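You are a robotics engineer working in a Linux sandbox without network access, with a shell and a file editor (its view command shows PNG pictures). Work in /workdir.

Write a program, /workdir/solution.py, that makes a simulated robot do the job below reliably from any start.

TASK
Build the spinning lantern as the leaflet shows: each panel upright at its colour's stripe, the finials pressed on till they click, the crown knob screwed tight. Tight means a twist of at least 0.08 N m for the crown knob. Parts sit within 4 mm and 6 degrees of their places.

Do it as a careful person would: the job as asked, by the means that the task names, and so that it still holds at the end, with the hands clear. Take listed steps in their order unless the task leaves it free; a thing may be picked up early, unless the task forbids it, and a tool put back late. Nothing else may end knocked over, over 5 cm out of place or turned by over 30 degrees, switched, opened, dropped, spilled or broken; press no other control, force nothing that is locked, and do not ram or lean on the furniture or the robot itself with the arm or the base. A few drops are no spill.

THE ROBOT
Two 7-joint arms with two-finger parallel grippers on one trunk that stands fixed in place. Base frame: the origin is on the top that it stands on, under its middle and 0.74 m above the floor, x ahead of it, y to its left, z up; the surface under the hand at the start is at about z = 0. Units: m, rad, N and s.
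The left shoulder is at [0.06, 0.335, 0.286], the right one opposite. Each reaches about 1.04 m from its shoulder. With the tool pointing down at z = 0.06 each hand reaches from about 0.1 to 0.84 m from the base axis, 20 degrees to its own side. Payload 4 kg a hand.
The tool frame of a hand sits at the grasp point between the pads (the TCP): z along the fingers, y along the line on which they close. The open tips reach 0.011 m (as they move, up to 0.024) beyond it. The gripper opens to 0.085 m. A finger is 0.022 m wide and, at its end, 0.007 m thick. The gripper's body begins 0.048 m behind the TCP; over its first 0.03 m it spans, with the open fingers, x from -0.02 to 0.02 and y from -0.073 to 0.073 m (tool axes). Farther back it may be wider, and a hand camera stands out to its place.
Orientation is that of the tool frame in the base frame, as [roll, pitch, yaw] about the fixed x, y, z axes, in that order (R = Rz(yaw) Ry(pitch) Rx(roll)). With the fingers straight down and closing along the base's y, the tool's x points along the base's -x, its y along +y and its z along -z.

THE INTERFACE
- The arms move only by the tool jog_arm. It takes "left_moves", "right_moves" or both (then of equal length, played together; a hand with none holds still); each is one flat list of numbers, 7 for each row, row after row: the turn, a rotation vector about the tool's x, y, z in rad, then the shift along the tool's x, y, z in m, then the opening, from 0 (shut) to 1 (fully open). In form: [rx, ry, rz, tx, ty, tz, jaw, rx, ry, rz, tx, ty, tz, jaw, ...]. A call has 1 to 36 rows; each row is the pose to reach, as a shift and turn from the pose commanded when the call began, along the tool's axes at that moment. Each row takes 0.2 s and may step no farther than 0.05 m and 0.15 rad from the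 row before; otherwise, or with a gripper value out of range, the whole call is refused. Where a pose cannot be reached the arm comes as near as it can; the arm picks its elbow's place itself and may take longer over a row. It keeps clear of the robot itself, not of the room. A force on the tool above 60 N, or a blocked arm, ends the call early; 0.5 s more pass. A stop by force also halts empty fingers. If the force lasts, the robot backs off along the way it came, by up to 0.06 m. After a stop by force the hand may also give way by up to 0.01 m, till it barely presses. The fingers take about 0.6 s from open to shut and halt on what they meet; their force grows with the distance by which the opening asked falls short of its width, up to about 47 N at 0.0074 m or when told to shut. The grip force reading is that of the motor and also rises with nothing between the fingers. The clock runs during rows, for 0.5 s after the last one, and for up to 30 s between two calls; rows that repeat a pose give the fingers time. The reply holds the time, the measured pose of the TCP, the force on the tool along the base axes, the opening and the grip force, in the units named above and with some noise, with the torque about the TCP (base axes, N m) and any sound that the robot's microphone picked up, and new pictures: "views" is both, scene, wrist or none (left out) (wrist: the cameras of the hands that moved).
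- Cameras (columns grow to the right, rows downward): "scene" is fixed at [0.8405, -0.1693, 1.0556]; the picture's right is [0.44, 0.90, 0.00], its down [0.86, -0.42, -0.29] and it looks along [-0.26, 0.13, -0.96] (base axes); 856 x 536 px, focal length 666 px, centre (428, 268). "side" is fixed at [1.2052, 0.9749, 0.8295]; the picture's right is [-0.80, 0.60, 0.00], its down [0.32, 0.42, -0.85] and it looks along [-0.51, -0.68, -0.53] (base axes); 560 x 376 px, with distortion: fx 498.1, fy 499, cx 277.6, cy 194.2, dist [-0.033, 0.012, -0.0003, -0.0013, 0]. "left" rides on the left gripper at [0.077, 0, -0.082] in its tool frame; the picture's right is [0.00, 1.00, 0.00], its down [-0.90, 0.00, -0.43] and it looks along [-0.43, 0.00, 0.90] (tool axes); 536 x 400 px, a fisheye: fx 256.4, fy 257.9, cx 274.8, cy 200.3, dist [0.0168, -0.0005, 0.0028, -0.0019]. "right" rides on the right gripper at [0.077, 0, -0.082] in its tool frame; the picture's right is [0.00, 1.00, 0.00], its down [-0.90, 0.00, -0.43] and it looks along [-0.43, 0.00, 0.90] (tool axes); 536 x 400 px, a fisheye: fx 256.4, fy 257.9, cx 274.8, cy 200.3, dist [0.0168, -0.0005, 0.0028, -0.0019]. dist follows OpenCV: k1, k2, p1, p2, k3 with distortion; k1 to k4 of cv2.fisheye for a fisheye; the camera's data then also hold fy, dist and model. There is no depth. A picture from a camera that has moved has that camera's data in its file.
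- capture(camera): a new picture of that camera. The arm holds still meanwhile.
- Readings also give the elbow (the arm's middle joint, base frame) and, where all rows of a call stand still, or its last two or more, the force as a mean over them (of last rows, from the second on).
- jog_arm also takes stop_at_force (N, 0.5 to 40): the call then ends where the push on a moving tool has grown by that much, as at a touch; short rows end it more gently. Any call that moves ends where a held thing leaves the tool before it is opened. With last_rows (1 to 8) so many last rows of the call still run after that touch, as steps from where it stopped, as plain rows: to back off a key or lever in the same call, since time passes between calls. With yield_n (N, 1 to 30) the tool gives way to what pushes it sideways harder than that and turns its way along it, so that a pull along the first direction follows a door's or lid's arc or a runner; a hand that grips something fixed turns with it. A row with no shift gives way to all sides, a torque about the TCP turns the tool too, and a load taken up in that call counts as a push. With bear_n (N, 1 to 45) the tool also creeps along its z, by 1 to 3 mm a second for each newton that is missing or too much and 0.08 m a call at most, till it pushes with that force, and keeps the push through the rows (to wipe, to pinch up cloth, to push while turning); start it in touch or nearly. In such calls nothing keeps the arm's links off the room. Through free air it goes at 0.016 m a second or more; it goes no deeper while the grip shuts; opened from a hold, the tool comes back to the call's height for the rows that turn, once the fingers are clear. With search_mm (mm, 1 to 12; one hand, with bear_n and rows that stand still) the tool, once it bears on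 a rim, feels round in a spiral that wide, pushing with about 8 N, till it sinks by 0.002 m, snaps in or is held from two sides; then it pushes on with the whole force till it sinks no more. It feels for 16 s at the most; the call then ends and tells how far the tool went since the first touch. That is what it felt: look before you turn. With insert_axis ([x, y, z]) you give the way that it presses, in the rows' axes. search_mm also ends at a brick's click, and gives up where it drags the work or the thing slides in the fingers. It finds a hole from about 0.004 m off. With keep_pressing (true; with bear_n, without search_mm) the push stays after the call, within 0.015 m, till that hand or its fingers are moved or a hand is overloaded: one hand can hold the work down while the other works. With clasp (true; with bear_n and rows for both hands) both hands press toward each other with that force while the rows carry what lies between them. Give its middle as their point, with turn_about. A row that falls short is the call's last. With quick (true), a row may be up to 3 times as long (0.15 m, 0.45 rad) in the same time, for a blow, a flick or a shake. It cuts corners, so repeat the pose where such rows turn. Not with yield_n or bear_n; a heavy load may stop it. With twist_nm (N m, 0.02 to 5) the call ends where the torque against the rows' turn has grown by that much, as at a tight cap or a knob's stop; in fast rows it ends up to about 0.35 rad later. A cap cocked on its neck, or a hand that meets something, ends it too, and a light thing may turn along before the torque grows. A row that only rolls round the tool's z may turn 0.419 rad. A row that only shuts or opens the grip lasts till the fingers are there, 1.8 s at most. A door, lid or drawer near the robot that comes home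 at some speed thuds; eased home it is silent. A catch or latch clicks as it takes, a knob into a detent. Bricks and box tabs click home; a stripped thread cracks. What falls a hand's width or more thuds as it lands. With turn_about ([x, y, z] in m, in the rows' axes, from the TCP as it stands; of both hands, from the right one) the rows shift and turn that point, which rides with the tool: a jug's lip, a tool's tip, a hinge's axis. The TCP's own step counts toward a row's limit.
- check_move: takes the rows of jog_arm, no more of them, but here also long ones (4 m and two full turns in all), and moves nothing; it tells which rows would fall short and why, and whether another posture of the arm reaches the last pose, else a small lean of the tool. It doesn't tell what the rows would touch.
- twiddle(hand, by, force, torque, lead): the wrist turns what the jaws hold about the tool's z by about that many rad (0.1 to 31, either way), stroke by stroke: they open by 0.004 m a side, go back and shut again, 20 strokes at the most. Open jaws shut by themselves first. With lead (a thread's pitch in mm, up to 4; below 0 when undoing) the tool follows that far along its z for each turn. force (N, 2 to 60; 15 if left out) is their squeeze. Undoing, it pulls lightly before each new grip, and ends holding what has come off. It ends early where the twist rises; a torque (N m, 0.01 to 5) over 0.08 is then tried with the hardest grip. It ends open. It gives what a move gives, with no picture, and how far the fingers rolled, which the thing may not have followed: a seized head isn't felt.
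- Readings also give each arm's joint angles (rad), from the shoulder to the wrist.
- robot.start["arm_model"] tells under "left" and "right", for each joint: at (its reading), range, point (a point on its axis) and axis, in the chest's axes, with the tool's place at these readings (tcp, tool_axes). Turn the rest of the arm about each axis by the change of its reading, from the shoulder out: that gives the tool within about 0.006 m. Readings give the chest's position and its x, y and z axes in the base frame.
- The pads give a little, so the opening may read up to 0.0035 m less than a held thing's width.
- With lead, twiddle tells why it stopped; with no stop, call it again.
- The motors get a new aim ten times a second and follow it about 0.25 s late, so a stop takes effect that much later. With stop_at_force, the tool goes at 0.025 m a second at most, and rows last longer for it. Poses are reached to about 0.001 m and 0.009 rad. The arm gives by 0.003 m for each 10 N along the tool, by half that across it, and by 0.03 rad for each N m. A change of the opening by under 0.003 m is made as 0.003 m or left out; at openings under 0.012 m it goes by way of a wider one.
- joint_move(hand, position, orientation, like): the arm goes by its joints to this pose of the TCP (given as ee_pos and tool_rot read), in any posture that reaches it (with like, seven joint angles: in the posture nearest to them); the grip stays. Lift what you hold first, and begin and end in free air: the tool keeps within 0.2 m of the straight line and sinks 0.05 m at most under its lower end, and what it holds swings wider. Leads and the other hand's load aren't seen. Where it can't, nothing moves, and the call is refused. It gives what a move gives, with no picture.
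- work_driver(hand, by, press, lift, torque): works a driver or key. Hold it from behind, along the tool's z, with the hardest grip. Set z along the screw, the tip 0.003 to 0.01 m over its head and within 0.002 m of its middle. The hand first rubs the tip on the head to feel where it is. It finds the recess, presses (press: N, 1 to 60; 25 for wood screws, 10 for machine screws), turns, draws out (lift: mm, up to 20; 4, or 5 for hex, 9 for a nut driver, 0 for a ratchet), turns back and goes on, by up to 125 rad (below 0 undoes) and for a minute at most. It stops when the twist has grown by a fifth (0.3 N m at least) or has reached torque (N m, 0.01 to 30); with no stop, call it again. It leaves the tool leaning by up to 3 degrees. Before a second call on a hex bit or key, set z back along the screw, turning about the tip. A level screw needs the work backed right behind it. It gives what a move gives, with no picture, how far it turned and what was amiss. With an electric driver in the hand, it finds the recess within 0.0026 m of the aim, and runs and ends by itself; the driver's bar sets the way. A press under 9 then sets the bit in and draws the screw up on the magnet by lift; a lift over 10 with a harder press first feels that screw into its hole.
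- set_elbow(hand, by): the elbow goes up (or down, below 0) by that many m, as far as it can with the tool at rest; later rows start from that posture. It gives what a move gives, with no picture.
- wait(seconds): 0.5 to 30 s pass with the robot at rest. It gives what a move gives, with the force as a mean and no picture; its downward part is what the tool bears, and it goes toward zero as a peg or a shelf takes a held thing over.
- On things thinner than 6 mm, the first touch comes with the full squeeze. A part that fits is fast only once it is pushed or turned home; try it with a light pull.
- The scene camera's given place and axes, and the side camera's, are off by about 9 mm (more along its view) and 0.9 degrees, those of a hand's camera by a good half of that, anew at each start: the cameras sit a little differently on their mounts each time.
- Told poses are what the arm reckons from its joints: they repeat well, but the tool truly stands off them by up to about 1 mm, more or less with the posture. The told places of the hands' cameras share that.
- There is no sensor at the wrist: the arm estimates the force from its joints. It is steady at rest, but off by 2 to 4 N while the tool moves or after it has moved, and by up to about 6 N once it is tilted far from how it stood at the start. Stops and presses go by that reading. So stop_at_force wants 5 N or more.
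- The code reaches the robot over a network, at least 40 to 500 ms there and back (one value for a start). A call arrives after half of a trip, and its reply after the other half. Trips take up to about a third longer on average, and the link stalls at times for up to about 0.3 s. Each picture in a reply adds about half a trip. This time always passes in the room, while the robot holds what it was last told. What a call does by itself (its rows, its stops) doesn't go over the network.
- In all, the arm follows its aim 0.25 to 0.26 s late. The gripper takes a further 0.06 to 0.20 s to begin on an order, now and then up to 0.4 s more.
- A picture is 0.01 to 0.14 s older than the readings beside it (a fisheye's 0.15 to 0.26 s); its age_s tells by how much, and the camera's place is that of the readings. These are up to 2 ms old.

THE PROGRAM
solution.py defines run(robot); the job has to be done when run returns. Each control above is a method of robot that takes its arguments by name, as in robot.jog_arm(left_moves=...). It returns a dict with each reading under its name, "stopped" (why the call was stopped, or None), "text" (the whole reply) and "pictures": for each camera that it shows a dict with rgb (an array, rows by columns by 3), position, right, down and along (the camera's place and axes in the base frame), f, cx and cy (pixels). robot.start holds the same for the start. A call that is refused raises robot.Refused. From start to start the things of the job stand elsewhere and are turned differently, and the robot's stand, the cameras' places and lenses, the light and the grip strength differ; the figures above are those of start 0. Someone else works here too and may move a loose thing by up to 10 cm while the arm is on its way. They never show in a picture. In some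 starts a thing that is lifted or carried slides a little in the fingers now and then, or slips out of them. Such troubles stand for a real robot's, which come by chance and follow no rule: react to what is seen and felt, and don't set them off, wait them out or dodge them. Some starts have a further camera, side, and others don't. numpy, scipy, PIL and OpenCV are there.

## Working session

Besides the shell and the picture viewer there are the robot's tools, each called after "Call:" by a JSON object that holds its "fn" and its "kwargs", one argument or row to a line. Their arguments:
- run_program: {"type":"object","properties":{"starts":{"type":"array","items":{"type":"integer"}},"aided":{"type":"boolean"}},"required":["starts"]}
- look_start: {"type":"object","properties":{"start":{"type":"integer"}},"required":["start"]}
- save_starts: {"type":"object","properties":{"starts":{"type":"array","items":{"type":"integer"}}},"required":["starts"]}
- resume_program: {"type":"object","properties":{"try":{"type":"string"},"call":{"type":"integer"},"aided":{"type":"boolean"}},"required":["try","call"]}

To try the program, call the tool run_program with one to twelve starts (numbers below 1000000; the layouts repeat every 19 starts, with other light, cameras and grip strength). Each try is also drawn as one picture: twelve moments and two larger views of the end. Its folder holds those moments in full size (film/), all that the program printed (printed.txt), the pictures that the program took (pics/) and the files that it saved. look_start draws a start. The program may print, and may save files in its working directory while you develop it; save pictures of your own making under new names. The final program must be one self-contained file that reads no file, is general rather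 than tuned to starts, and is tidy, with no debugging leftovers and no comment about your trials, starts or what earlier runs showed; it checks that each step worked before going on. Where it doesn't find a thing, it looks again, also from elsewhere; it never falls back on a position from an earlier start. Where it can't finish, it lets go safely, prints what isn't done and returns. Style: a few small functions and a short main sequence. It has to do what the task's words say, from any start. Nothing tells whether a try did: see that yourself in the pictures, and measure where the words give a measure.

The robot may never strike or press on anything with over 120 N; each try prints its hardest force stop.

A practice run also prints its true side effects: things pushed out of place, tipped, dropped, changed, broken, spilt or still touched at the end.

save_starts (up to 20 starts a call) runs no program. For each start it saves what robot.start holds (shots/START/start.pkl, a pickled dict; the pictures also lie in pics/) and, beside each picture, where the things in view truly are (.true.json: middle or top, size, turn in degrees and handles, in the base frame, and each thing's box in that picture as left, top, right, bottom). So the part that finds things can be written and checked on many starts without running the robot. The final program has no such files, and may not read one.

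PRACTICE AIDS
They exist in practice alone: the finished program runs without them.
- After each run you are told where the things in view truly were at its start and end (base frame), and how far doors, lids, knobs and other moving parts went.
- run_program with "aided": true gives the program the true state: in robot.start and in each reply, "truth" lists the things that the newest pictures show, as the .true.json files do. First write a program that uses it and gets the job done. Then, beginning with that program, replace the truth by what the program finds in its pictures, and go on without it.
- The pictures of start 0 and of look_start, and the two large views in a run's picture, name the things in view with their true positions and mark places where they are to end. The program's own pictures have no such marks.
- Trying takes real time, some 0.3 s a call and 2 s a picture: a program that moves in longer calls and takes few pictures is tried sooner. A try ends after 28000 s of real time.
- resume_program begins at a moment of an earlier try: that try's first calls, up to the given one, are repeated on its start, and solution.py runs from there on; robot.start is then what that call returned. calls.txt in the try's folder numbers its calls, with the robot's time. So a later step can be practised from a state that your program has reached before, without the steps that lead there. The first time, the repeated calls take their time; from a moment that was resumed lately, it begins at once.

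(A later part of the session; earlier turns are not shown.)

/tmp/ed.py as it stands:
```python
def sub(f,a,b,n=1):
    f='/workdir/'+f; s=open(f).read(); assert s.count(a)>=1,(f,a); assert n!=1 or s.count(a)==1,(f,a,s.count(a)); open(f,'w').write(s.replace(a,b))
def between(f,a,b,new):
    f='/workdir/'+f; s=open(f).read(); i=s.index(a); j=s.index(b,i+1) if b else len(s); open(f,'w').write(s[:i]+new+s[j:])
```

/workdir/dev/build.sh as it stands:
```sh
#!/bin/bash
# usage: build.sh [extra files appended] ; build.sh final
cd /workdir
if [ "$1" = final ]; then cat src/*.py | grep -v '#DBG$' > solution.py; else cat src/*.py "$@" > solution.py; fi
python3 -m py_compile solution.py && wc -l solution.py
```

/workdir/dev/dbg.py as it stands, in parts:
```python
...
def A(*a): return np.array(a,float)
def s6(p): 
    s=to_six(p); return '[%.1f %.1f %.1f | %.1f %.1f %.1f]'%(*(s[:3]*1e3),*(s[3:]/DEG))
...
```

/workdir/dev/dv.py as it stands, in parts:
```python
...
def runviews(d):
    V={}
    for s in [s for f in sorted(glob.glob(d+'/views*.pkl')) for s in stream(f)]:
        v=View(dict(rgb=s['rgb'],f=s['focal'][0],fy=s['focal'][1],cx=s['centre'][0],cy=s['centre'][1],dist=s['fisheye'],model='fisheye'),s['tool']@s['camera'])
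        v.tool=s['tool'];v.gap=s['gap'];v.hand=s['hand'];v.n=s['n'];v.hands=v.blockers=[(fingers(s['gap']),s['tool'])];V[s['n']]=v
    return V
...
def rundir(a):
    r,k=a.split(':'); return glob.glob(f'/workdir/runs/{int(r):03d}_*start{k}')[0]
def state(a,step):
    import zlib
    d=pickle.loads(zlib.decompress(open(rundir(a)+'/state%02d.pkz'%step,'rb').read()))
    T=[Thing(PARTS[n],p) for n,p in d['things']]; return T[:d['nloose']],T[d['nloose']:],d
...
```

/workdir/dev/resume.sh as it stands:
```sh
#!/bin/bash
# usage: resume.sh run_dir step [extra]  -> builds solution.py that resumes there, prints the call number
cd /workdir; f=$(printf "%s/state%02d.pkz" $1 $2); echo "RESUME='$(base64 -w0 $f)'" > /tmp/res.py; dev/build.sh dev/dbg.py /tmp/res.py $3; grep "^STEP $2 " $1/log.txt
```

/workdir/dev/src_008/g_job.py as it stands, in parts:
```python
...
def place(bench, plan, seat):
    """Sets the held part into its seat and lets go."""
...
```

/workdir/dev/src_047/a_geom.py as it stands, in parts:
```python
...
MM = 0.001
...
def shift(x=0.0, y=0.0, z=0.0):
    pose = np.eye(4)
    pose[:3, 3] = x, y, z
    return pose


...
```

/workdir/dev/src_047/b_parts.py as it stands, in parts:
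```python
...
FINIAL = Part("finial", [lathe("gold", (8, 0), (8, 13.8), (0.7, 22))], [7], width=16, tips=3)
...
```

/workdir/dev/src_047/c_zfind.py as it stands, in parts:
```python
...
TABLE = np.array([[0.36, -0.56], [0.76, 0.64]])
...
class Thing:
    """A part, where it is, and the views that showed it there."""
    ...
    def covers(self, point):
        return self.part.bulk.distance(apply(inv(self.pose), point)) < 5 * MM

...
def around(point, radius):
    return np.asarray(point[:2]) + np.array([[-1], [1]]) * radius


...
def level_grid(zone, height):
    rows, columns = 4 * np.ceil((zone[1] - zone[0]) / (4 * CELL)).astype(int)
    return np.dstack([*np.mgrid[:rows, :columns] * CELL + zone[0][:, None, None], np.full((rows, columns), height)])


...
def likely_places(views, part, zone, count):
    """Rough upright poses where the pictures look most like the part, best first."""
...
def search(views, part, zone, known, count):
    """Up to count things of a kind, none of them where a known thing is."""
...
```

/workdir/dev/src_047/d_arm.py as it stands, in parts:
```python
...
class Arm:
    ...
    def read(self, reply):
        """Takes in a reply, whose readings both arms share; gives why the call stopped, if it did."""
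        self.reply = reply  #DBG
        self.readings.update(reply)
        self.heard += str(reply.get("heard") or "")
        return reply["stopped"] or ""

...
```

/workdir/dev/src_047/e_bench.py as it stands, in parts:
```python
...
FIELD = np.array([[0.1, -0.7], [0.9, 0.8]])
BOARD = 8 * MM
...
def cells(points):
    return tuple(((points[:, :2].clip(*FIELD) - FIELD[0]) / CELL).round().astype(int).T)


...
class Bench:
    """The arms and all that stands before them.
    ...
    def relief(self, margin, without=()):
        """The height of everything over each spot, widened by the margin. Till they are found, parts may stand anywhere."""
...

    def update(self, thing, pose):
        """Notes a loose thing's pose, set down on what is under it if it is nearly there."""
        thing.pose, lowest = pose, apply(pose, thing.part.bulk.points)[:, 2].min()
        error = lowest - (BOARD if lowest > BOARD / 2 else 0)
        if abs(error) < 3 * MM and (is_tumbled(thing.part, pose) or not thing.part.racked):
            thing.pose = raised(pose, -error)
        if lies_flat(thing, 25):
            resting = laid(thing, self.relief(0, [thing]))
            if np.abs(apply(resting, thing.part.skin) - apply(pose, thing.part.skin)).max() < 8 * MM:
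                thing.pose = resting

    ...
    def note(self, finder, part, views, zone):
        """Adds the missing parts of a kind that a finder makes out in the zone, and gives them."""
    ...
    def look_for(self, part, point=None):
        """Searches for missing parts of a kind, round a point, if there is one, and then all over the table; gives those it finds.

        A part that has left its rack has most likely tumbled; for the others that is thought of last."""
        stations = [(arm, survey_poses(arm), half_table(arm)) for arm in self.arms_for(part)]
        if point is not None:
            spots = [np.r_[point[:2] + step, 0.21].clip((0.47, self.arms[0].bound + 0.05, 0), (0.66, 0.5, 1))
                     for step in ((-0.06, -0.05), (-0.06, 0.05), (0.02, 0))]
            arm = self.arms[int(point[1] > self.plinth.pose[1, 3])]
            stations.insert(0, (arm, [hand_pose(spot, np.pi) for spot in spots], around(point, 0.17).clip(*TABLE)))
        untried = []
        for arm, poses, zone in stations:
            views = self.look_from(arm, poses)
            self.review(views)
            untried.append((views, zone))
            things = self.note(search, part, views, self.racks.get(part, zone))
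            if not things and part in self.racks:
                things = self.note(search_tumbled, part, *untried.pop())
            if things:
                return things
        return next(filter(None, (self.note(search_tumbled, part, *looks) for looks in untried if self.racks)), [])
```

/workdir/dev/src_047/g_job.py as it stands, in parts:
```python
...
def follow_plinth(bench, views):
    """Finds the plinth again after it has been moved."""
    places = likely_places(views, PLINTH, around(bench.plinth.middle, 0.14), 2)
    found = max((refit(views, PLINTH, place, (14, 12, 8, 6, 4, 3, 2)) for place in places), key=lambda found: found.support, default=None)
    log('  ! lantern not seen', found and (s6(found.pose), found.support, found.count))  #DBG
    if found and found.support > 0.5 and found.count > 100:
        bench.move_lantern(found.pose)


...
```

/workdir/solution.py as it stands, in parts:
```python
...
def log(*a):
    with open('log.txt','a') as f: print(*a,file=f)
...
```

View /tmp/a.png

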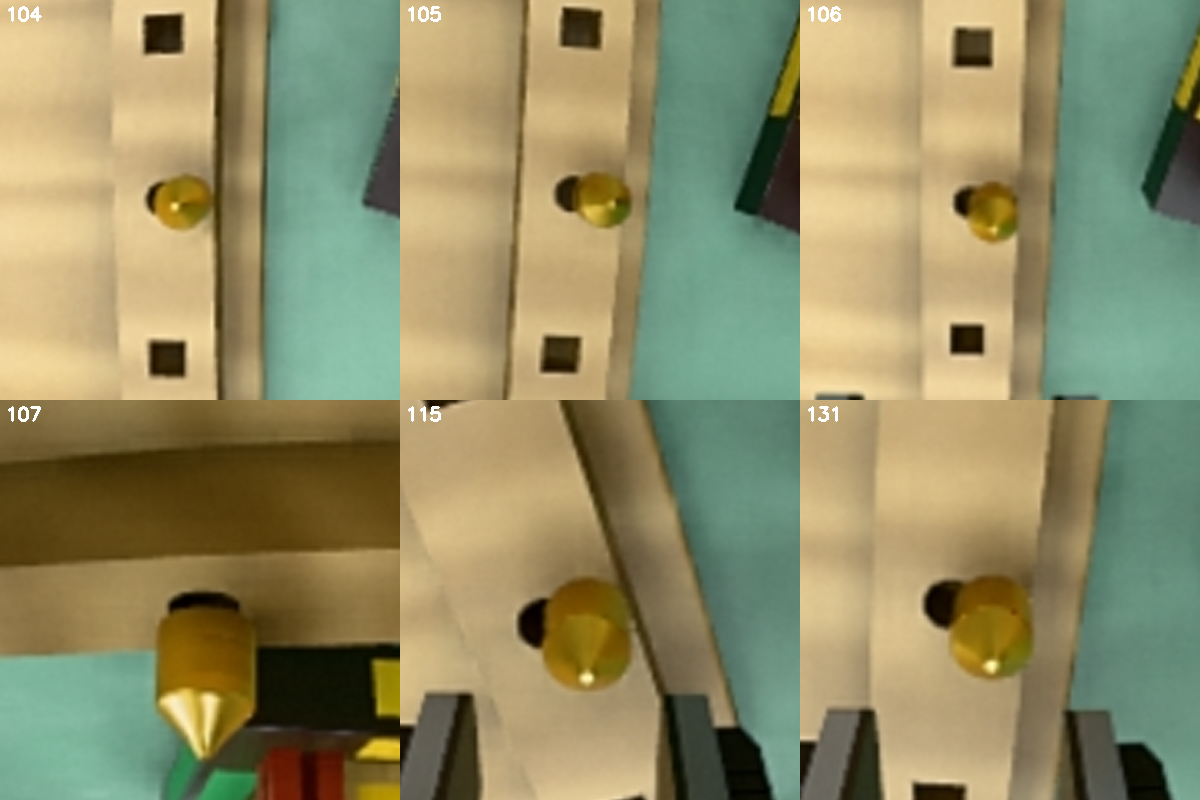

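```bash
cd /workdir; sed -n 36,214p src/c_zfind.py; grep -n "ground" src/e_bench.py | cut -c1-200
```

```text
def likeness(view, tint):
    """How like the tint each pixel looks."""
    if tint not in view.likeness:
        view.likeness[tint] = np.interp(tint_score(tint.replace("steel", "grey"), view.rgb), LIKENESS[tint], (0, 1)).astype(np.float32)
    return view.likeness[tint]


def stray_likeness(view, part, known):
    """How like the part's main tint each pixel looks, less the known things of that tint, and with a panel's picture filled in."""
    image = likeness(view, part.tint).copy()
    for points in (apply(thing.pose, solid.points) for thing in known for solid in thing.part.solids if solid.tint == part.tint):
        hull = cv2.convexHull(view.project(points).round().astype(np.int32))
        cv2.polylines(cv2.fillConvexPoly(image, hull, 0), [hull], True, 0, 3)
    if part.flat:
        score, image = tint_score(part.tint, view.rgb) * (image > 0), 0.5 * image
        for share, value in ((0.6, 0.8), (0.85, 0.9), (1.15, 1)):
            vivid = cv2.erode((score > share * LIKENESS[part.tint][1]).astype(np.uint8), None)
            for blob in map(cv2.convexHull, cv2.findContours(vivid, cv2.RETR_EXTERNAL, cv2.CHAIN_APPROX_SIMPLE)[0]):
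                if cv2.contourArea(blob) < (0.6 * view.focal[0]) ** 2:
                    cv2.fillConvexPoly(image, blob, value)
    return image


def level_map(views, images, points):
    """The views' images at a level grid of points, as a mean over the views that show it."""
    total, weight = 0.0, 1e-6
    for view, image in zip(views, images):
        coarse = cv2.resize(points, None, fx=0.25, fy=0.25, interpolation=cv2.INTER_AREA)
        pixels = view.project(coarse)
        trust = view.shows(pixels) / np.sum((coarse - view.pose[:3, 3]) ** 2, axis=-1)
        fine = cv2.resize(np.dstack([pixels, trust]).astype(np.float32), points.shape[1::-1])
        total = total + fine[..., 2] * cv2.remap(image, fine[..., 0], fine[..., 1], cv2.INTER_LINEAR)
        weight = weight + fine[..., 2]
    return total / weight


def level_grid(zone, height):
    rows, columns = 4 * np.ceil((zone[1] - zone[0]) / (4 * CELL)).astype(int)
    return np.dstack([*np.mgrid[:rows, :columns] * CELL + zone[0][:, None, None], np.full((rows, columns), height)])


def stencil(part, height, tint, yaw):
    """The part's cross-section in that tint, less a band round it; it sums to zero."""
    half = int(np.hypot(*part.size[:2]) / 2 / CELL) + 6
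    x, y = np.mgrid[-half:half + 1, -half:half + 1] * CELL
    points = apply(turn(z=-yaw), np.dstack([x, y, np.full_like(x, height)]))
    inside = np.any([solid.distance(points) < CELL / 3 for solid in part.solids if solid.tint == tint], axis=0)
    near, far = (cv2.dilate(inside.astype(np.uint8), cv2.getStructuringElement(cv2.MORPH_ELLIPSE, (size, size))) for size in (3, 9))
    return (inside / inside.sum() - (far - near) / np.sum(far - near)).astype(np.float32)


def likely_places(views, part, zone, count):
    """Rough upright poses where the pictures look most like the part, best first."""
    x, y, _ = level_grid(zone, 0.0).transpose(2, 0, 1)
    maps = {(height, tint): level_map(views, [likeness(view, tint) for view in views], level_grid(zone, part.level + height))
            for height in part.slices for tint in {solid.tint for solid in part.solids if solid.tint in LIKENESS and solid.spans(height)}}
    yaws = np.arange(0, part.period or 1e-3, (10 if part is PLINTH else 5) * DEG)
    scores = np.array([np.mean([cv2.filter2D(likeness, -1, stencil(part, *key, yaw), borderType=cv2.BORDER_REPLICATE)
                                for key, likeness in maps.items()], axis=0) for yaw in yaws])
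    best, places = scores.max(0), []
    while len(places) < count and best.max() > 0.05:
        cell = np.unravel_index(best.argmax(), best.shape)
        places.append(shift(x[cell], y[cell], part.level) @ turn(z=yaws[scores[:, cell[0], cell[1]].argmax()]))
        best[np.hypot(x - x[cell], y - y[cell]) < 0.7 * part.size[:2].max()] = 0
    return places


def is_lying(pose):
    return tilt_of(pose) > 1


def is_tumbled(part, pose):
    """Tells whether a part is neither in its rack nor, if it has none, nearly level on the table or a board."""
    if part.racked:
        return tilt_of(pose) > 8 * DEG or abs(pose[2, 3] - part.level) > 3 * MM
    return apply(pose, part.bulk.points)[:, 2].min() > 14 * MM or 25 * DEG < tilt_of(pose) < 80 * DEG


def refit(views, part, pose, reaches=(8, 5, 3, 2, 2), rise=4, twist=20):
    """Fits a part that rests on something, in the nearest views that show it."""
    middle = Thing(part, pose).middle
    views = sorted((view for view in views if view.shows(view.project(middle))), key=lambda view: np.linalg.norm(view.pose[:3, 3] - middle))
    if is_tumbled(part, pose):
        return fit(views[:4], part.fallen, pose, (4, 4, rise, rise, rise, 5), reaches, shift(*middle))
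    lean = 0.5 if is_lying(pose) else part.lean
    return fit(views[:4], part.solids + part.cover, pose, (6, 6, 0.05 if part.racked else rise, lean, lean, twist), reaches, shift(*middle))


def fit_at(views, part, place):
    """The best fit at a rough place; the small round parts may have toppled."""
    starts = [place]
    if part in (FINIAL, KNOB):
        starts += [place @ shift(z=part.width / 2) @ turn(z=way * DEG) @ turn(y=np.pi / 2) @ shift(z=-part.slices[0]) for way in range(0, 360, 45)]
    if part is POST:
        starts = [place @ turn(z=yaw * DEG) for yaw in (0, 30, 60)]
    if part.flat:
        starts = [place @ shift(x=aside * MM) @ turn(z=yaw * DEG) for aside in (-5, 0, 5) for yaw in (-12, 0, 12)]
    best = max((refit(views, part, start, (9, 6, 4, 3)) for start in starts), key=lambda found: found.support)
    return refit(views, part, best.pose, (4, 3, 2, 2))


def search(views, part, zone, known, count):
    """Up to count things of a kind, none of them where a known thing is."""
    places = [place for place in likely_places(views, part, zone, count + 20) if not any(thing.covers(Thing(part, place).middle) for thing in known)]
    things = []
    for found in sorted((fit_at(views, part, place) for place in places[:count + 4]), key=lambda found: -found.support):
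        thing = Thing(part, found.pose, views)
        thing.support = found.support  #DBG
        points = [thing.middle] + [thing.pose[:3, 3]] * part.racked
        if found.support > 0.52 and found.count > 25 and not any(other.covers(point) for other in known + things for point in points):
            things.append(thing)
    return things[:count]


def swarm(volume, inside, outside, random):
    """The pose that puts the inside points where the volume is full and the outside ones where it is empty, by breeding the best guesses.

    Gives that pose, from the volume's corner, and how well it does so."""
    probes = np.vstack([inside, outside])
    weights = np.r_[np.full(len(inside), 1 / len(inside)), np.full(len(outside), -0.7 / len(outside))]
    odds = volume.ravel().astype(float) ** 4 + 1e-12
    middles = np.transpose(np.unravel_index(random.choice(odds.size, 4000, p=odds / odds.sum()), volume.shape)).astype(float)
    turns, volume = Rotation.from_quat(random.normal(size=(4000, 4))), np.pad(volume, 1)
    for spread in np.geomspace(1, 0.04, 28):
        spots = (probes @ turns.as_matrix().transpose(0, 2, 1) / CELL + middles[:, None] + 1.5).astype(int).clip(0, np.array(volume.shape) - 1)
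        scores = volume[spots[..., 0], spots[..., 1], spots[..., 2]] @ weights
        best = np.argsort(-scores)[:150].repeat(10)
        noise = spread * random.normal(size=(len(best), 6)) * (np.arange(len(best)) % 10 > 0)[:, None]
        middles, turns = middles[best] + noise[:, :3] * (0.1 * np.ptp(inside, axis=0).max() / CELL), Rotation.from_rotvec(0.3 * noise[:, 3:]) * turns[best]
    return shift(*middles[0] * CELL) @ turn(*turns[0].as_rotvec()), scores.max()


def waviness(view, part, pose):
    """How much a view shows of the wavy line along a panel's foot, as a dip between two stretches of the panel's colour."""
    band = np.array([[(0, side * y, z) for z in range(9, 23)] for side in (1, -1) for y in range(12, 32)]) * MM
    pixels = view.project(apply(pose, band))
    scores = tint_score(part.tint, view.colours(pixels))
    field = np.minimum(scores[:, :3].max(1), scores[:, -3:].max(1))
    return np.mean((field - scores[:, 2:-2].min(1)).clip(0, 0.15) * (field > LIKENESS[part.tint][0]) * view.shows(pixels).all(1))


def right_way_up(views, part, pose):
    """Of the two poses that fit a panel's field, the one with the wavy line at the foot."""
    if not part.flat:
        return pose
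    return max(pose, pose @ shift(z=106 * MM) @ turn(x=np.pi), key=lambda pose: sum(waviness(view, part, pose) for view in views))


def search_tumbled(views, part, zone, known, count):
    """Up to count things of a kind that lie or lean anyhow, none of them in a known thing."""
    body, random = [solid for solid in part.solids if solid.tint == part.tint], np.random.default_rng(0)
    points = skin(body, part.size.max() / 30)
    middle, size = (points.min(0) + points.max(0)) / 2, np.ptp(points, axis=0)
    grown = middle + (points - middle) * (1 + 12 * MM / size * (size > 5 * MM))
    grown = grown[np.min([solid.distance(grown) for solid in body], axis=0) > 3 * MM]
    inside, outside = (random.permutation(points)[:130] - middle for points in (points, grown))
    images = [stray_likeness(view, part, known) for view in views]
    volume = np.dstack([level_map(views, images, level_grid(zone, height)) for height in np.arange(0, 0.21, CELL)]) ** 2
    views, things = [view.behind(known) for view in views], []
    least_merit, least_count = (0.5, 170) if part.flat else (0.55, part.size.max() / MM)
    for _ in range(3):
        local, score = swarm(volume, inside, outside, random)
        found = Fit(shift(*zone[0]) @ local @ shift(*-middle), 0, 0)
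        for _ in range(3):
            rough = found.pose @ shift(*middle)
            starts = [shift(z=random.normal() * 0.1 * size.max()) @ rough @ turn(*random.normal(size=3) * 0.2) @ turn(x=way * np.pi / 2) for way in range(24)]
            fits = [fit(views, part.fallen, start @ shift(*-middle), (8,) * 6, (13, 9, 6, 4, 3), rough) for start in starts]
            found = max(fits + [found], key=Fit.merit)
        found = fit(views, part.fallen, right_way_up(views, part, found.pose), (3,) * 6, (4, 3, 2, 2), rough)
        log('   tumbled?', part.name, s6(found.pose), '%.2f %.2f/%d' % (score, found.support, found.count))  #DBG
        thing = Thing(part, found.pose, views)
        clear = score > 0.2 and found.merit() > least_merit and found.count > least_count
        if clear and thing.skin[:, 2].min() > -5 * MM and not any(other.contains(thing.middle) for other in known + things):
            things.append(thing)
        if len(things) == count:
            break
        spots = (apply(local, points - middle) / CELL).round().astype(int)
        volume[tuple(slice(max(0, low - 2), high + 3) for low, high in zip(spots.min(0), spots.max(0)))] = 0
    return things
77:        self.ground = np.tile(np.interp(x, (0.27, 0.405), (0.28, 0))[:, None], cells(FIELD)[1][1] + 1).astype(np.float32)
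97:        np.maximum.at(self.ground, cells(points), points[:, 2])
101:        heights = np.maximum(self.ground, 0 if self.built else 0.155)
```

```bash
cd /workdir; sed -n 168,262p src/e_bench.py; sed -n 1,16p src/e_bench.py
```

```text
    def snap(self, arm):
        """A hand's picture, with the other hand marked as hiding what is behind it."""
        view, other = arm.snap(), self.other(arm)
        view.hands.append((HAND + fingers(other.gap), other.pose))
        return view

    def look_from(self, arm, poses):
        views = []
        for pose in poses:
            self.travel(arm, pose)
            views.append(arm.snap())
        return views

    def calibrate(self, arm, seed):
        """Looks at the plinth from all round and at the arm's side of the table, and fits the plinth and the hand camera's seat.

        Gives the views, or none if the plinth is not near the seed."""
        ring = [hand_pose(seed[:3, 3] + (0, 0, height), yaw * DEG * arm.side) @ shift(x=-back)
                for yaw, height, back in ((25, 0.26, 0), (100, 0.22, 0.02), (265, 0.22, 0.02), (180, 0.2, 0.04))]
        views = self.look_from(arm, ring)
        starts = likely_places(views, PLINTH, around(seed[:3, 3], 0.14), 1)
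        found = refit(views, PLINTH, starts[0], (14, 12, 8, 6)) if starts else None
        if not found or np.linalg.norm((found.pose - seed)[:2, 3]) > 0.03:
            return self.calibrate(arm, found.pose) if found and found.support > 0.15 else []
        arm.move(raised(ring[-1], -0.09))
        views.append(arm.snap())
        arm.move(ring[-1])
        views += self.look_from(arm, survey_poses(arm))
        found, camera = fit_camera(views, found.pose)
        log('calibrated', arm.name, s6(found.pose), found.support, s6(inv(MOUNT) @ camera))  #DBG
        if found.support < 0.6:
            return []
        self.plinth, arm.camera = Thing(PLINTH, found.pose), camera
        return views

    def survey(self):
        """Finds the plinth and the loose parts."""
        self.park()
        picture = self.robot.capture(camera="scene")["pictures"]["scene"]
        camera = np.vstack([np.array([picture[key] for key in ("right", "down", "along", "position")]).T, (0, 0, 0, 1)])
        seeds, views = likely_places([View(picture, camera)], PLINTH, TABLE, 3), {}
        for arm in self.arms:
            views[arm] = next(filter(None, (self.calibrate(arm, seed) for seed in seeds)), None)
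            if not views[arm]:
                raise Trouble("the plinth was not found")
            seeds = [self.plinth.pose] + seeds
        self.built = [self.plinth]
        for part in KIT:
            for arm in self.arms_for(part):
                self.note(search, part, views[arm], half_table(arm))
        for part in (POST, SPINDLE, *PANELS.values()):
            if self.missing(part):
                self.look_for(part)
        self.add_racks()

    def arms_for(self, part):
        return self.arms[::-1] if part in ON_TRAY else self.arms

    def add_racks(self):
        """The panels stand in slots on a board, with a cabinet beyond them, and the posts squarely in a row along the edge of a tray."""
        panels, posts = ([thing for thing in self.loose if thing.part in kinds] for kinds in (PANELS.values(), (POST, SPINDLE)))
        if len(panels) < 3 or len(posts) < 3:
            raise Trouble("the panels and posts were not found")
        self.board, tray = row_pose(panels), row_pose(posts)
        self.racks = {part: around((self.board if part.flat else tray)[:2, 3], np.array([0.16, 0.04])) for part in KIT if part.racked}
        self.add_fixture(SLOTS, self.board)
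        self.add_fixture(TRAY, tray)
        for arm in self.arms:
            arm.bound = self.board[1, 3] - 0.18
        for thing in posts:
            thing.pose = thing.pose @ turn(z=yaw_of(inv(thing.pose) @ tray) * (thing.part is POST))

    def missing(self, part):
        return KIT[part] - sum(thing.part is part for thing in self.loose + self.built)

    def note(self, finder, part, views, zone):
        """Adds the missing parts of a kind that a finder makes out in the zone, and gives them."""
        count = self.missing(part)
        things = finder(views, part, zone, self.loose + self.built, count) if count else []
        for thing in things:
            log('found', part.name, s6(thing.pose), round(getattr(thing, 'support', 0), 2))  #DBG
            self.update(thing, thing.pose)
        self.loose += things
        return things

    def review(self, views):
        """Follows the loose parts that a falling one may have pushed aside."""
        for thing in (thing for thing in self.loose if not thing.part.racked):
            found = refit(views, thing.part, thing.pose, (12, 9, 6, 4, 3, 2))
            if found.support > 0.6 and found.count > 40:
                log('   review', thing.part.name, '%.2f/%d' % (found.support, found.count), (Thing(thing.part, found.pose).middle - thing.middle) * 1e3)  #DBG
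                self.update(thing, found.pose)
                thing.views = list(views)



# ---------------------------------------------------------------- the bench

FIELD = np.array([[0.1, -0.7], [0.9, 0.8]])
BOARD = 8 * MM
HAND_SKIN = skin(HAND, 9 * MM)
SLOTS = [block(None, (-130, 130), (-65, 195), (0, 8))] + [block(None, (x - 8, x + 8), (-38, 38), (0, 30)) for x in (-87, -29, 29, 87)]
TRAY = [block(None, (-130, 130), (-15, 15), (0, 26)), block(None, (-130, 130), (15, 229), (0, 8))]
ON_TRAY = (POST, SPINDLE, ROOF, FINIAL, KNOB)
ROOM = 0.04  # between the two hands
LOOSE = 25 * MM  # a loose part may have been moved to anywhere, so nothing travels lower than over this height


class Trouble(Exception):
    """A step that can't be finished."""
```

```bash
cd /workdir; sed -n 1,10p src/c_zfind.py; grep -n "def cells" -A4 src/e_bench.py; grep -n "^import\|^from" src/a_geom.py; python3 - <<'EOF'
exec(open('/tmp/ed.py').read())
f='src/c_zfind.py'
sub(f,'''def likely_places(views, part, zone, count):
    """Rough upright poses where the pictures look most like the part, best first."""
''','''def likely_places(views, part, zone, count, level=None):
    """Rough upright poses where the pictures look most like the part, best first; it stands at the level, or else where it waits."""
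    level = level or part.level
''')
sub(f,'level_grid(zone, part.level + height))','level_grid(zone, level + height))')
sub(f,'places.append(shift(x[cell], y[cell], part.level)','places.append(shift(x[cell], y[cell], level)')
between(f,'def search(views','    things = []\n','''def search(views, part, zone, known, count, is_ledge=None):
    """Up to count things of a kind, none of them where a known thing is; is_ledge tells where one may have landed higher up."""
    def unknown(places):
        return [place for place in places if not any(thing.covers(Thing(part, place).middle) for thing in known)]

    places = unknown(likely_places(views, part, zone, count + 20))[:count + 4]
    if is_ledge and not part.racked:
        places += unknown(filter(is_ledge, likely_places(views, part, zone, count + 20, LEDGE)))[:2]
''')
sub(f,'for place in places[:count + 4]), key','for place in places), key')
f='src/e_bench.py'
sub(f,'things = self.note(search, part, views, self.racks.get(part, zone))','things = self.note(partial(search, is_ledge=self.is_ledge), part, views, self.racks.get(part, zone))')
sub(f,'''    def update(self, thing, pose):''','''    def is_ledge(self, place):
        return abs(self.relief(2 * MM)[cells(place[:3, 3])] - LEDGE) < 2 * MM

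    def update(self, thing, pose):''')
sub(f,'error = lowest - (BOARD if lowest > BOARD / 2 else 0)','error = min((lowest - level for level in (0, BOARD, LEDGE) if level < LEDGE or self.is_ledge(pose)), key=abs)')
EOF
```

```text
# ---------------------------------------------------------------- searching

TABLE = np.array([[0.36, -0.56], [0.76, 0.64]])
CELL = 2 * MM
LIKENESS = {"red": (0.2, 0.4), "green": (0.2, 0.35), "blue": (0.1, 0.3), "yellow": (0.43, 0.82), "gold": (0.2, 0.4),
            "white": (0.25, 0.45), "steel": (0.65, 0.85), "dark": (0.3, 0.55)}


19:def cells(points):
20-    return tuple(((points[:, :2].clip(*FIELD) - FIELD[0]) / CELL).round().astype(int).T)
21-
22-
23-def survey_poses(arm):
6:from contextlib import suppress
7:from functools import cache
8:from itertools import islice, product
10:import cv2
11:import numpy as np
12:from scipy.spatial import ConvexHull, cKDTree
13:from scipy.spatial.distance import cdist
14:from scipy.spatial.transform import Rotation
```

```bash
cd /workdir; python3 - <<'EOF'
exec(open('/tmp/ed.py').read())
f='src/e_bench.py'
sub(f,'error = min((lowest - level for level in (0, BOARD, LEDGE) if level < LEDGE or self.is_ledge(pose)), key=abs)','error = min((lowest - level for level in ((0, BOARD) if thing.part.racked else (0, BOARD, LEDGE))), key=abs)')
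sub(f,'points[:, :2].clip(*FIELD)','points[..., :2].clip(*FIELD)')
sub('src/c_zfind.py','CELL = 2 * MM\n',"CELL = 2 * MM\nLEDGE = 26 * MM  # the top of the posts' rack and of the plinth\n")
sub('src/a_geom.py','from functools import cache','from functools import cache, partial')
EOF
cat > /tmp/q7.py <<'EOF'
exec(open('/workdir/dev/ld.py').read())
import time
loose,built,d=state('48:138',17); V=runviews(rundir('48:138'))
b=Bench.__new__(Bench); b.ground=d['ground'].astype(np.float32); b.loose=[t for t in loose if t.part is not FINIAL]; b.built=built; b.doubtful=[]
for ns in ((104,105,106),(108,109,110),(112,113,114)):
    views=[V[n] for n in ns]; t=time.time()
    T=search(views,FINIAL,around(A(.557,.17),.17).clip(*TABLE),b.loose+b.built,1,b.is_ledge)
    print([(s6(t.pose),round(t.support,2)) for t in T],time.time()-t)
EOF
python3 /tmp/q7.py
```

```text
[('[555.1 162.4 26.6 | 0.16 -0.79 -0.43]', 0.86)] 1.4584059715270996
[('[555.1 162.4 25.9 | 0.10 -0.88 -0.12]', 0.89)] 1.5225162506103516
[('[555.1 162.2 26.6 | 0.68 -0.85 0.04]', 0.85)] 1.5048799514770508
```

```bash
cd /workdir; grep -A4 "SLIP finial \[557" runs/048_start138/log.txt | cut -c1-140; cat > dev/x_nofin.py <<'EOF'
_b=build
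def build(bench):
    bench.loose=[t for t in bench.loose if t.part is not FINIAL]
    for a in bench.arms: a.aim=a.pose; a.opening=max(a.gap,.03)
    _b(bench)
EOF
dev/resume.sh runs/048_start138 17 dev/x_nofin.py
```

```text
SLIP finial [557.1 170.0 105.6 | -177.9 26.4 -0.2]
    l #452 play1  t 1159.9 p [0.557  0.17   0.1054] err [-0.1 0.0 0.2 | -0.0 -0.1 0.0] gap 0.028 0.0 F [ 2.2  0.  -0.8] q6 0.9 q7 -0.1 ey 0.
    l #453 play6  t 1162.2 p [0.4964 0.1202 0.2107] err [-0.6 -0.2 -0.7 | 0.2 0.2 -0.1] gap 0.028 0.1 F [ 1.5 -0.9  2.1] q6 1.1 q7 -0.5 ey 0
  view 104 left
    l #455 play6  t 1165.4 p [0.4966 0.2199 0.2099] err [-0.4 0.1 0.1 | -0.1 -0.2 -0.0] gap 0.028 0.0 F [1.8 1.4 2. ] q6 1.1 q7 -0.3 ey 0.30
1959 solution.py
STEP 17 finial call 420 cpu 135 wall 2040
```

Call:
{"fn": "resume_program", "kwargs": {
  "try": "048_start138",
  "call": 452
}}

```text
start 138: the program ran to its end; ended at 1450 s after 43 calls; force stops 0; side effects: none; picture: runs/049_start138/film.png
truly, at the start (base frame, m): lantern plinth middle [0.606, 0.013, 0.013], turned 74.0 degrees; battery tea light middle [0.665, -0.22, 0.019], turned 90.0 degrees; battery tea light middle [0.665, -0.158, 0.019], turned 90.0 degrees; lantern spindle middle [0.556, 0.171, 0.068], turned 89.0 degrees; picture drum middle [0.581, -0.176, 0.028], turned -149.0 degrees; vane wheel middle [0.479, -0.149, 0.018], turned 95.0 degrees; grooved post middle [0.66, 0.169, 0.082], turned 89.0 degrees; grooved post middle [0.608, 0.17, 0.082], turned 89.0 degrees; grooved post middle [0.504, 0.172, 0.082], turned 89.0 degrees; grooved post middle [0.452, 0.173, 0.082], turned 89.0 degrees; red lantern panel middle [0.65, -0.325, 0.061], turned 90.0 degrees; yellow lantern panel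 middle [0.592, -0.325, 0.061], turned 90.0 degrees; green lantern panel middle [0.534, -0.325, 0.061], turned 90.0 degrees; blue lantern panel middle [0.476, -0.325, 0.061], turned 90.0 degrees; roof frame middle [0.504, 0.317, 0.023], turned 89.0 degrees; corner finial middle [0.635, 0.221, 0.016], turned 26.0 degrees
truly, at the end (base frame, m): lantern plinth middle [0.606, 0.013, 0.013], turned 74.0 degrees; battery tea light middle [0.599, -0.014, 0.029], turned -175.0 degrees; battery tea light middle [0.614, 0.04, 0.029], turned 88.0 degrees; lantern spindle middle [0.606, 0.013, 0.068], turned 26.0 degrees; picture drum middle [0.606, 0.013, 0.091], turned -115.0 degrees; vane wheel middle [0.606, 0.013, 0.121], turned 123.0 degrees; grooved post middle [0.643, -0.056, 0.081], turned 76.0 degrees; grooved post middle [0.674, 0.05, 0.081], turned 74.0 degrees; grooved post middle [0.568, 0.081, 0.081], turned 74.0 degrees; grooved post middle [0.537, -0.025, 0.081], turned 76.0 degrees; red lantern panel middle [0.659, -0.002, 0.079], turned -106.0 degrees; yellow lantern panel middle [0.621, 0.066, 0.079], turned 164.0 degrees; green lantern panel middle [0.553, 0.029, 0.079], turned 74.0 degrees; blue lantern panel middle [0.591, -0.041, 0.079], turned 164.0 degrees; roof frame middle [0.606, 0.013, 0.151], turned 74.0 degrees; corner finial middle [0.537, -0.025, 0.153], turned -124.0 degrees
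```

```bash
cd /workdir; grep -E '^(PICK|found|SLIP|STEP|TROUBLE|END)|fit sight|!|height|tip at|TEXT' runs/049_*/log.txt | cut -c1-200 | sed -e 's/ hold \[[^]]*\]//' | head -30
```

```text
STEP 17 finial call 420 cpu 2 wall 1748
found finial [555.6 161.9 26.2 | -2.3 -0.7 0.1] 0.79
PICK finial left cost 0.25 grip [0.0 -0.0 27.5 | -173.9 46.6 0.0] open 28 own 0.0 at [555.6 161.9 26.3 | -2.3 -0.7 0.1] goal [567.6 80.4 142.8 | -0.0 0.0 -1.2]
  fit sight finial v105 sup 0.86/35 d [-1.0 -0.3 0.0 | -0.0 -0.0 -0.3] at [554.7 161.7 26.4 | -2.3 -0.7 -0.2]
   height 0.7 lateral [-0.3139 -0.533 ]
   tip at 0.3
STEP 18 crown knob call 446 cpu 7 wall 1864
PICK crown knob left cost 0.09 grip [0.0 -0.0 27.0 | -180.0 0.0 0.0] open 38 own 0.0 at [614.1 304.5 8.0 | 0.1 0.0 -5.7] goal [605.3 12.0 161.9 | 0.0 -0.0 -31.2]
  fit sight crown knob v108 sup 0.91/54 d [0.1 -0.6 0.0 | -0.1 -0.1 0.8] at [614.1 303.9 8.0 | 0.0 -0.0 -4.8]
   height 0.5 lateral [ 0.5897 -0.0504]
      TEXT fingers rolled: 15.533 | strokes: 6 [-0.04, 0.08, -0.32]
      TEXT fingers rolled: 12.566 | strokes: 5 [-0.08, 0.33, -0.09]
      TEXT fingers rolled: 9.652 | strokes: 6 | stopped: the twist at the wrist rose to the torque asked for [-0.12, 0.32, -0.02]
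END wall 2496
```

```bash
cd /workdir; rm -rf dev/src_050; cp -r src dev/src_050; dev/build.sh final; cp solution.py dev/final_050.py; grep -c "DBG\|log(\|note_fit\|print(" solution.py; grep -n "DBG\|log(\|note_fit\|print(\|open(" solution.py | cut -c1-160; awk 'length>160' solution.py | wc -l; python3 - <<'EOF'
import ast,re,builtins
s=open('/workdir/solution.py').read(); t=ast.parse(s)
names=set()
for n in ast.walk(t):
    if isinstance(n,(ast.FunctionDef,ast.ClassDef)): names.add(n.name)
for n in t.body:
    if isinstance(n,ast.Assign):
        for x in ast.walk(n.targets[0]):
            if isinstance(x,ast.Name): names.add(x.id)
    if isinstance(n,(ast.Import,ast.ImportFrom)):
        for a in n.names: names.add(a.asname or a.name)
print('unused:',[n for n in names if len(re.findall(r'\b'+re.escape(n)+r'\b',s))<2 and not n.startswith('__')])
stored={n.id for n in ast.walk(t) if isinstance(n,ast.Name) and isinstance(n.ctx,ast.Store)}|{a.arg for n in ast.walk(t) if isinstance(n,ast.arguments) for a in n.args+n.kwonlyargs+[x for x in (n.vararg,n.kwarg) if x]}|names|set(dir(builtins))|{h.name for h in ast.walk(t) if isinstance(h,ast.ExceptHandler)}
print('undefined:',{n.id for n in ast.walk(t) if isinstance(n,ast.Name) and n.id not in stored})
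EOF
head -16 solution.py
```

```text
1845 solution.py
7
228:        return 0.6 * least / np.maximum(np.maximum(r, g), b) + 0.3 * np.log(least / 255)
231:    return np.log((r + g + b) / 765) / (2 if tint == "bright" else -2)
1768:    print("Not done: the spindle leans")
1794:                print("Not done: a finial did not click")
1796:                print("Not done: the crown knob is not tight")
1841:            print("Not done:", trouble)
1845:            print(f"Not fitted: {part.name} ({count - fitted} of {count})")
0
unused: ['run']
undefined: set()
"""Builds the spinning lantern, step by step as its leaflet shows.

Every part is a few convex solids. Their outlines are fitted to the hand cameras' pictures, which
gives each part's pose where it lies, in the fingers and on the lantern.
"""
from contextlib import suppress
from functools import cache, partial
from itertools import islice, product

import cv2
import numpy as np
from scipy.spatial import ConvexHull, cKDTree
from scipy.spatial.distance import cdist
from scipy.spatial.transform import Rotation

MM = 0.001
```

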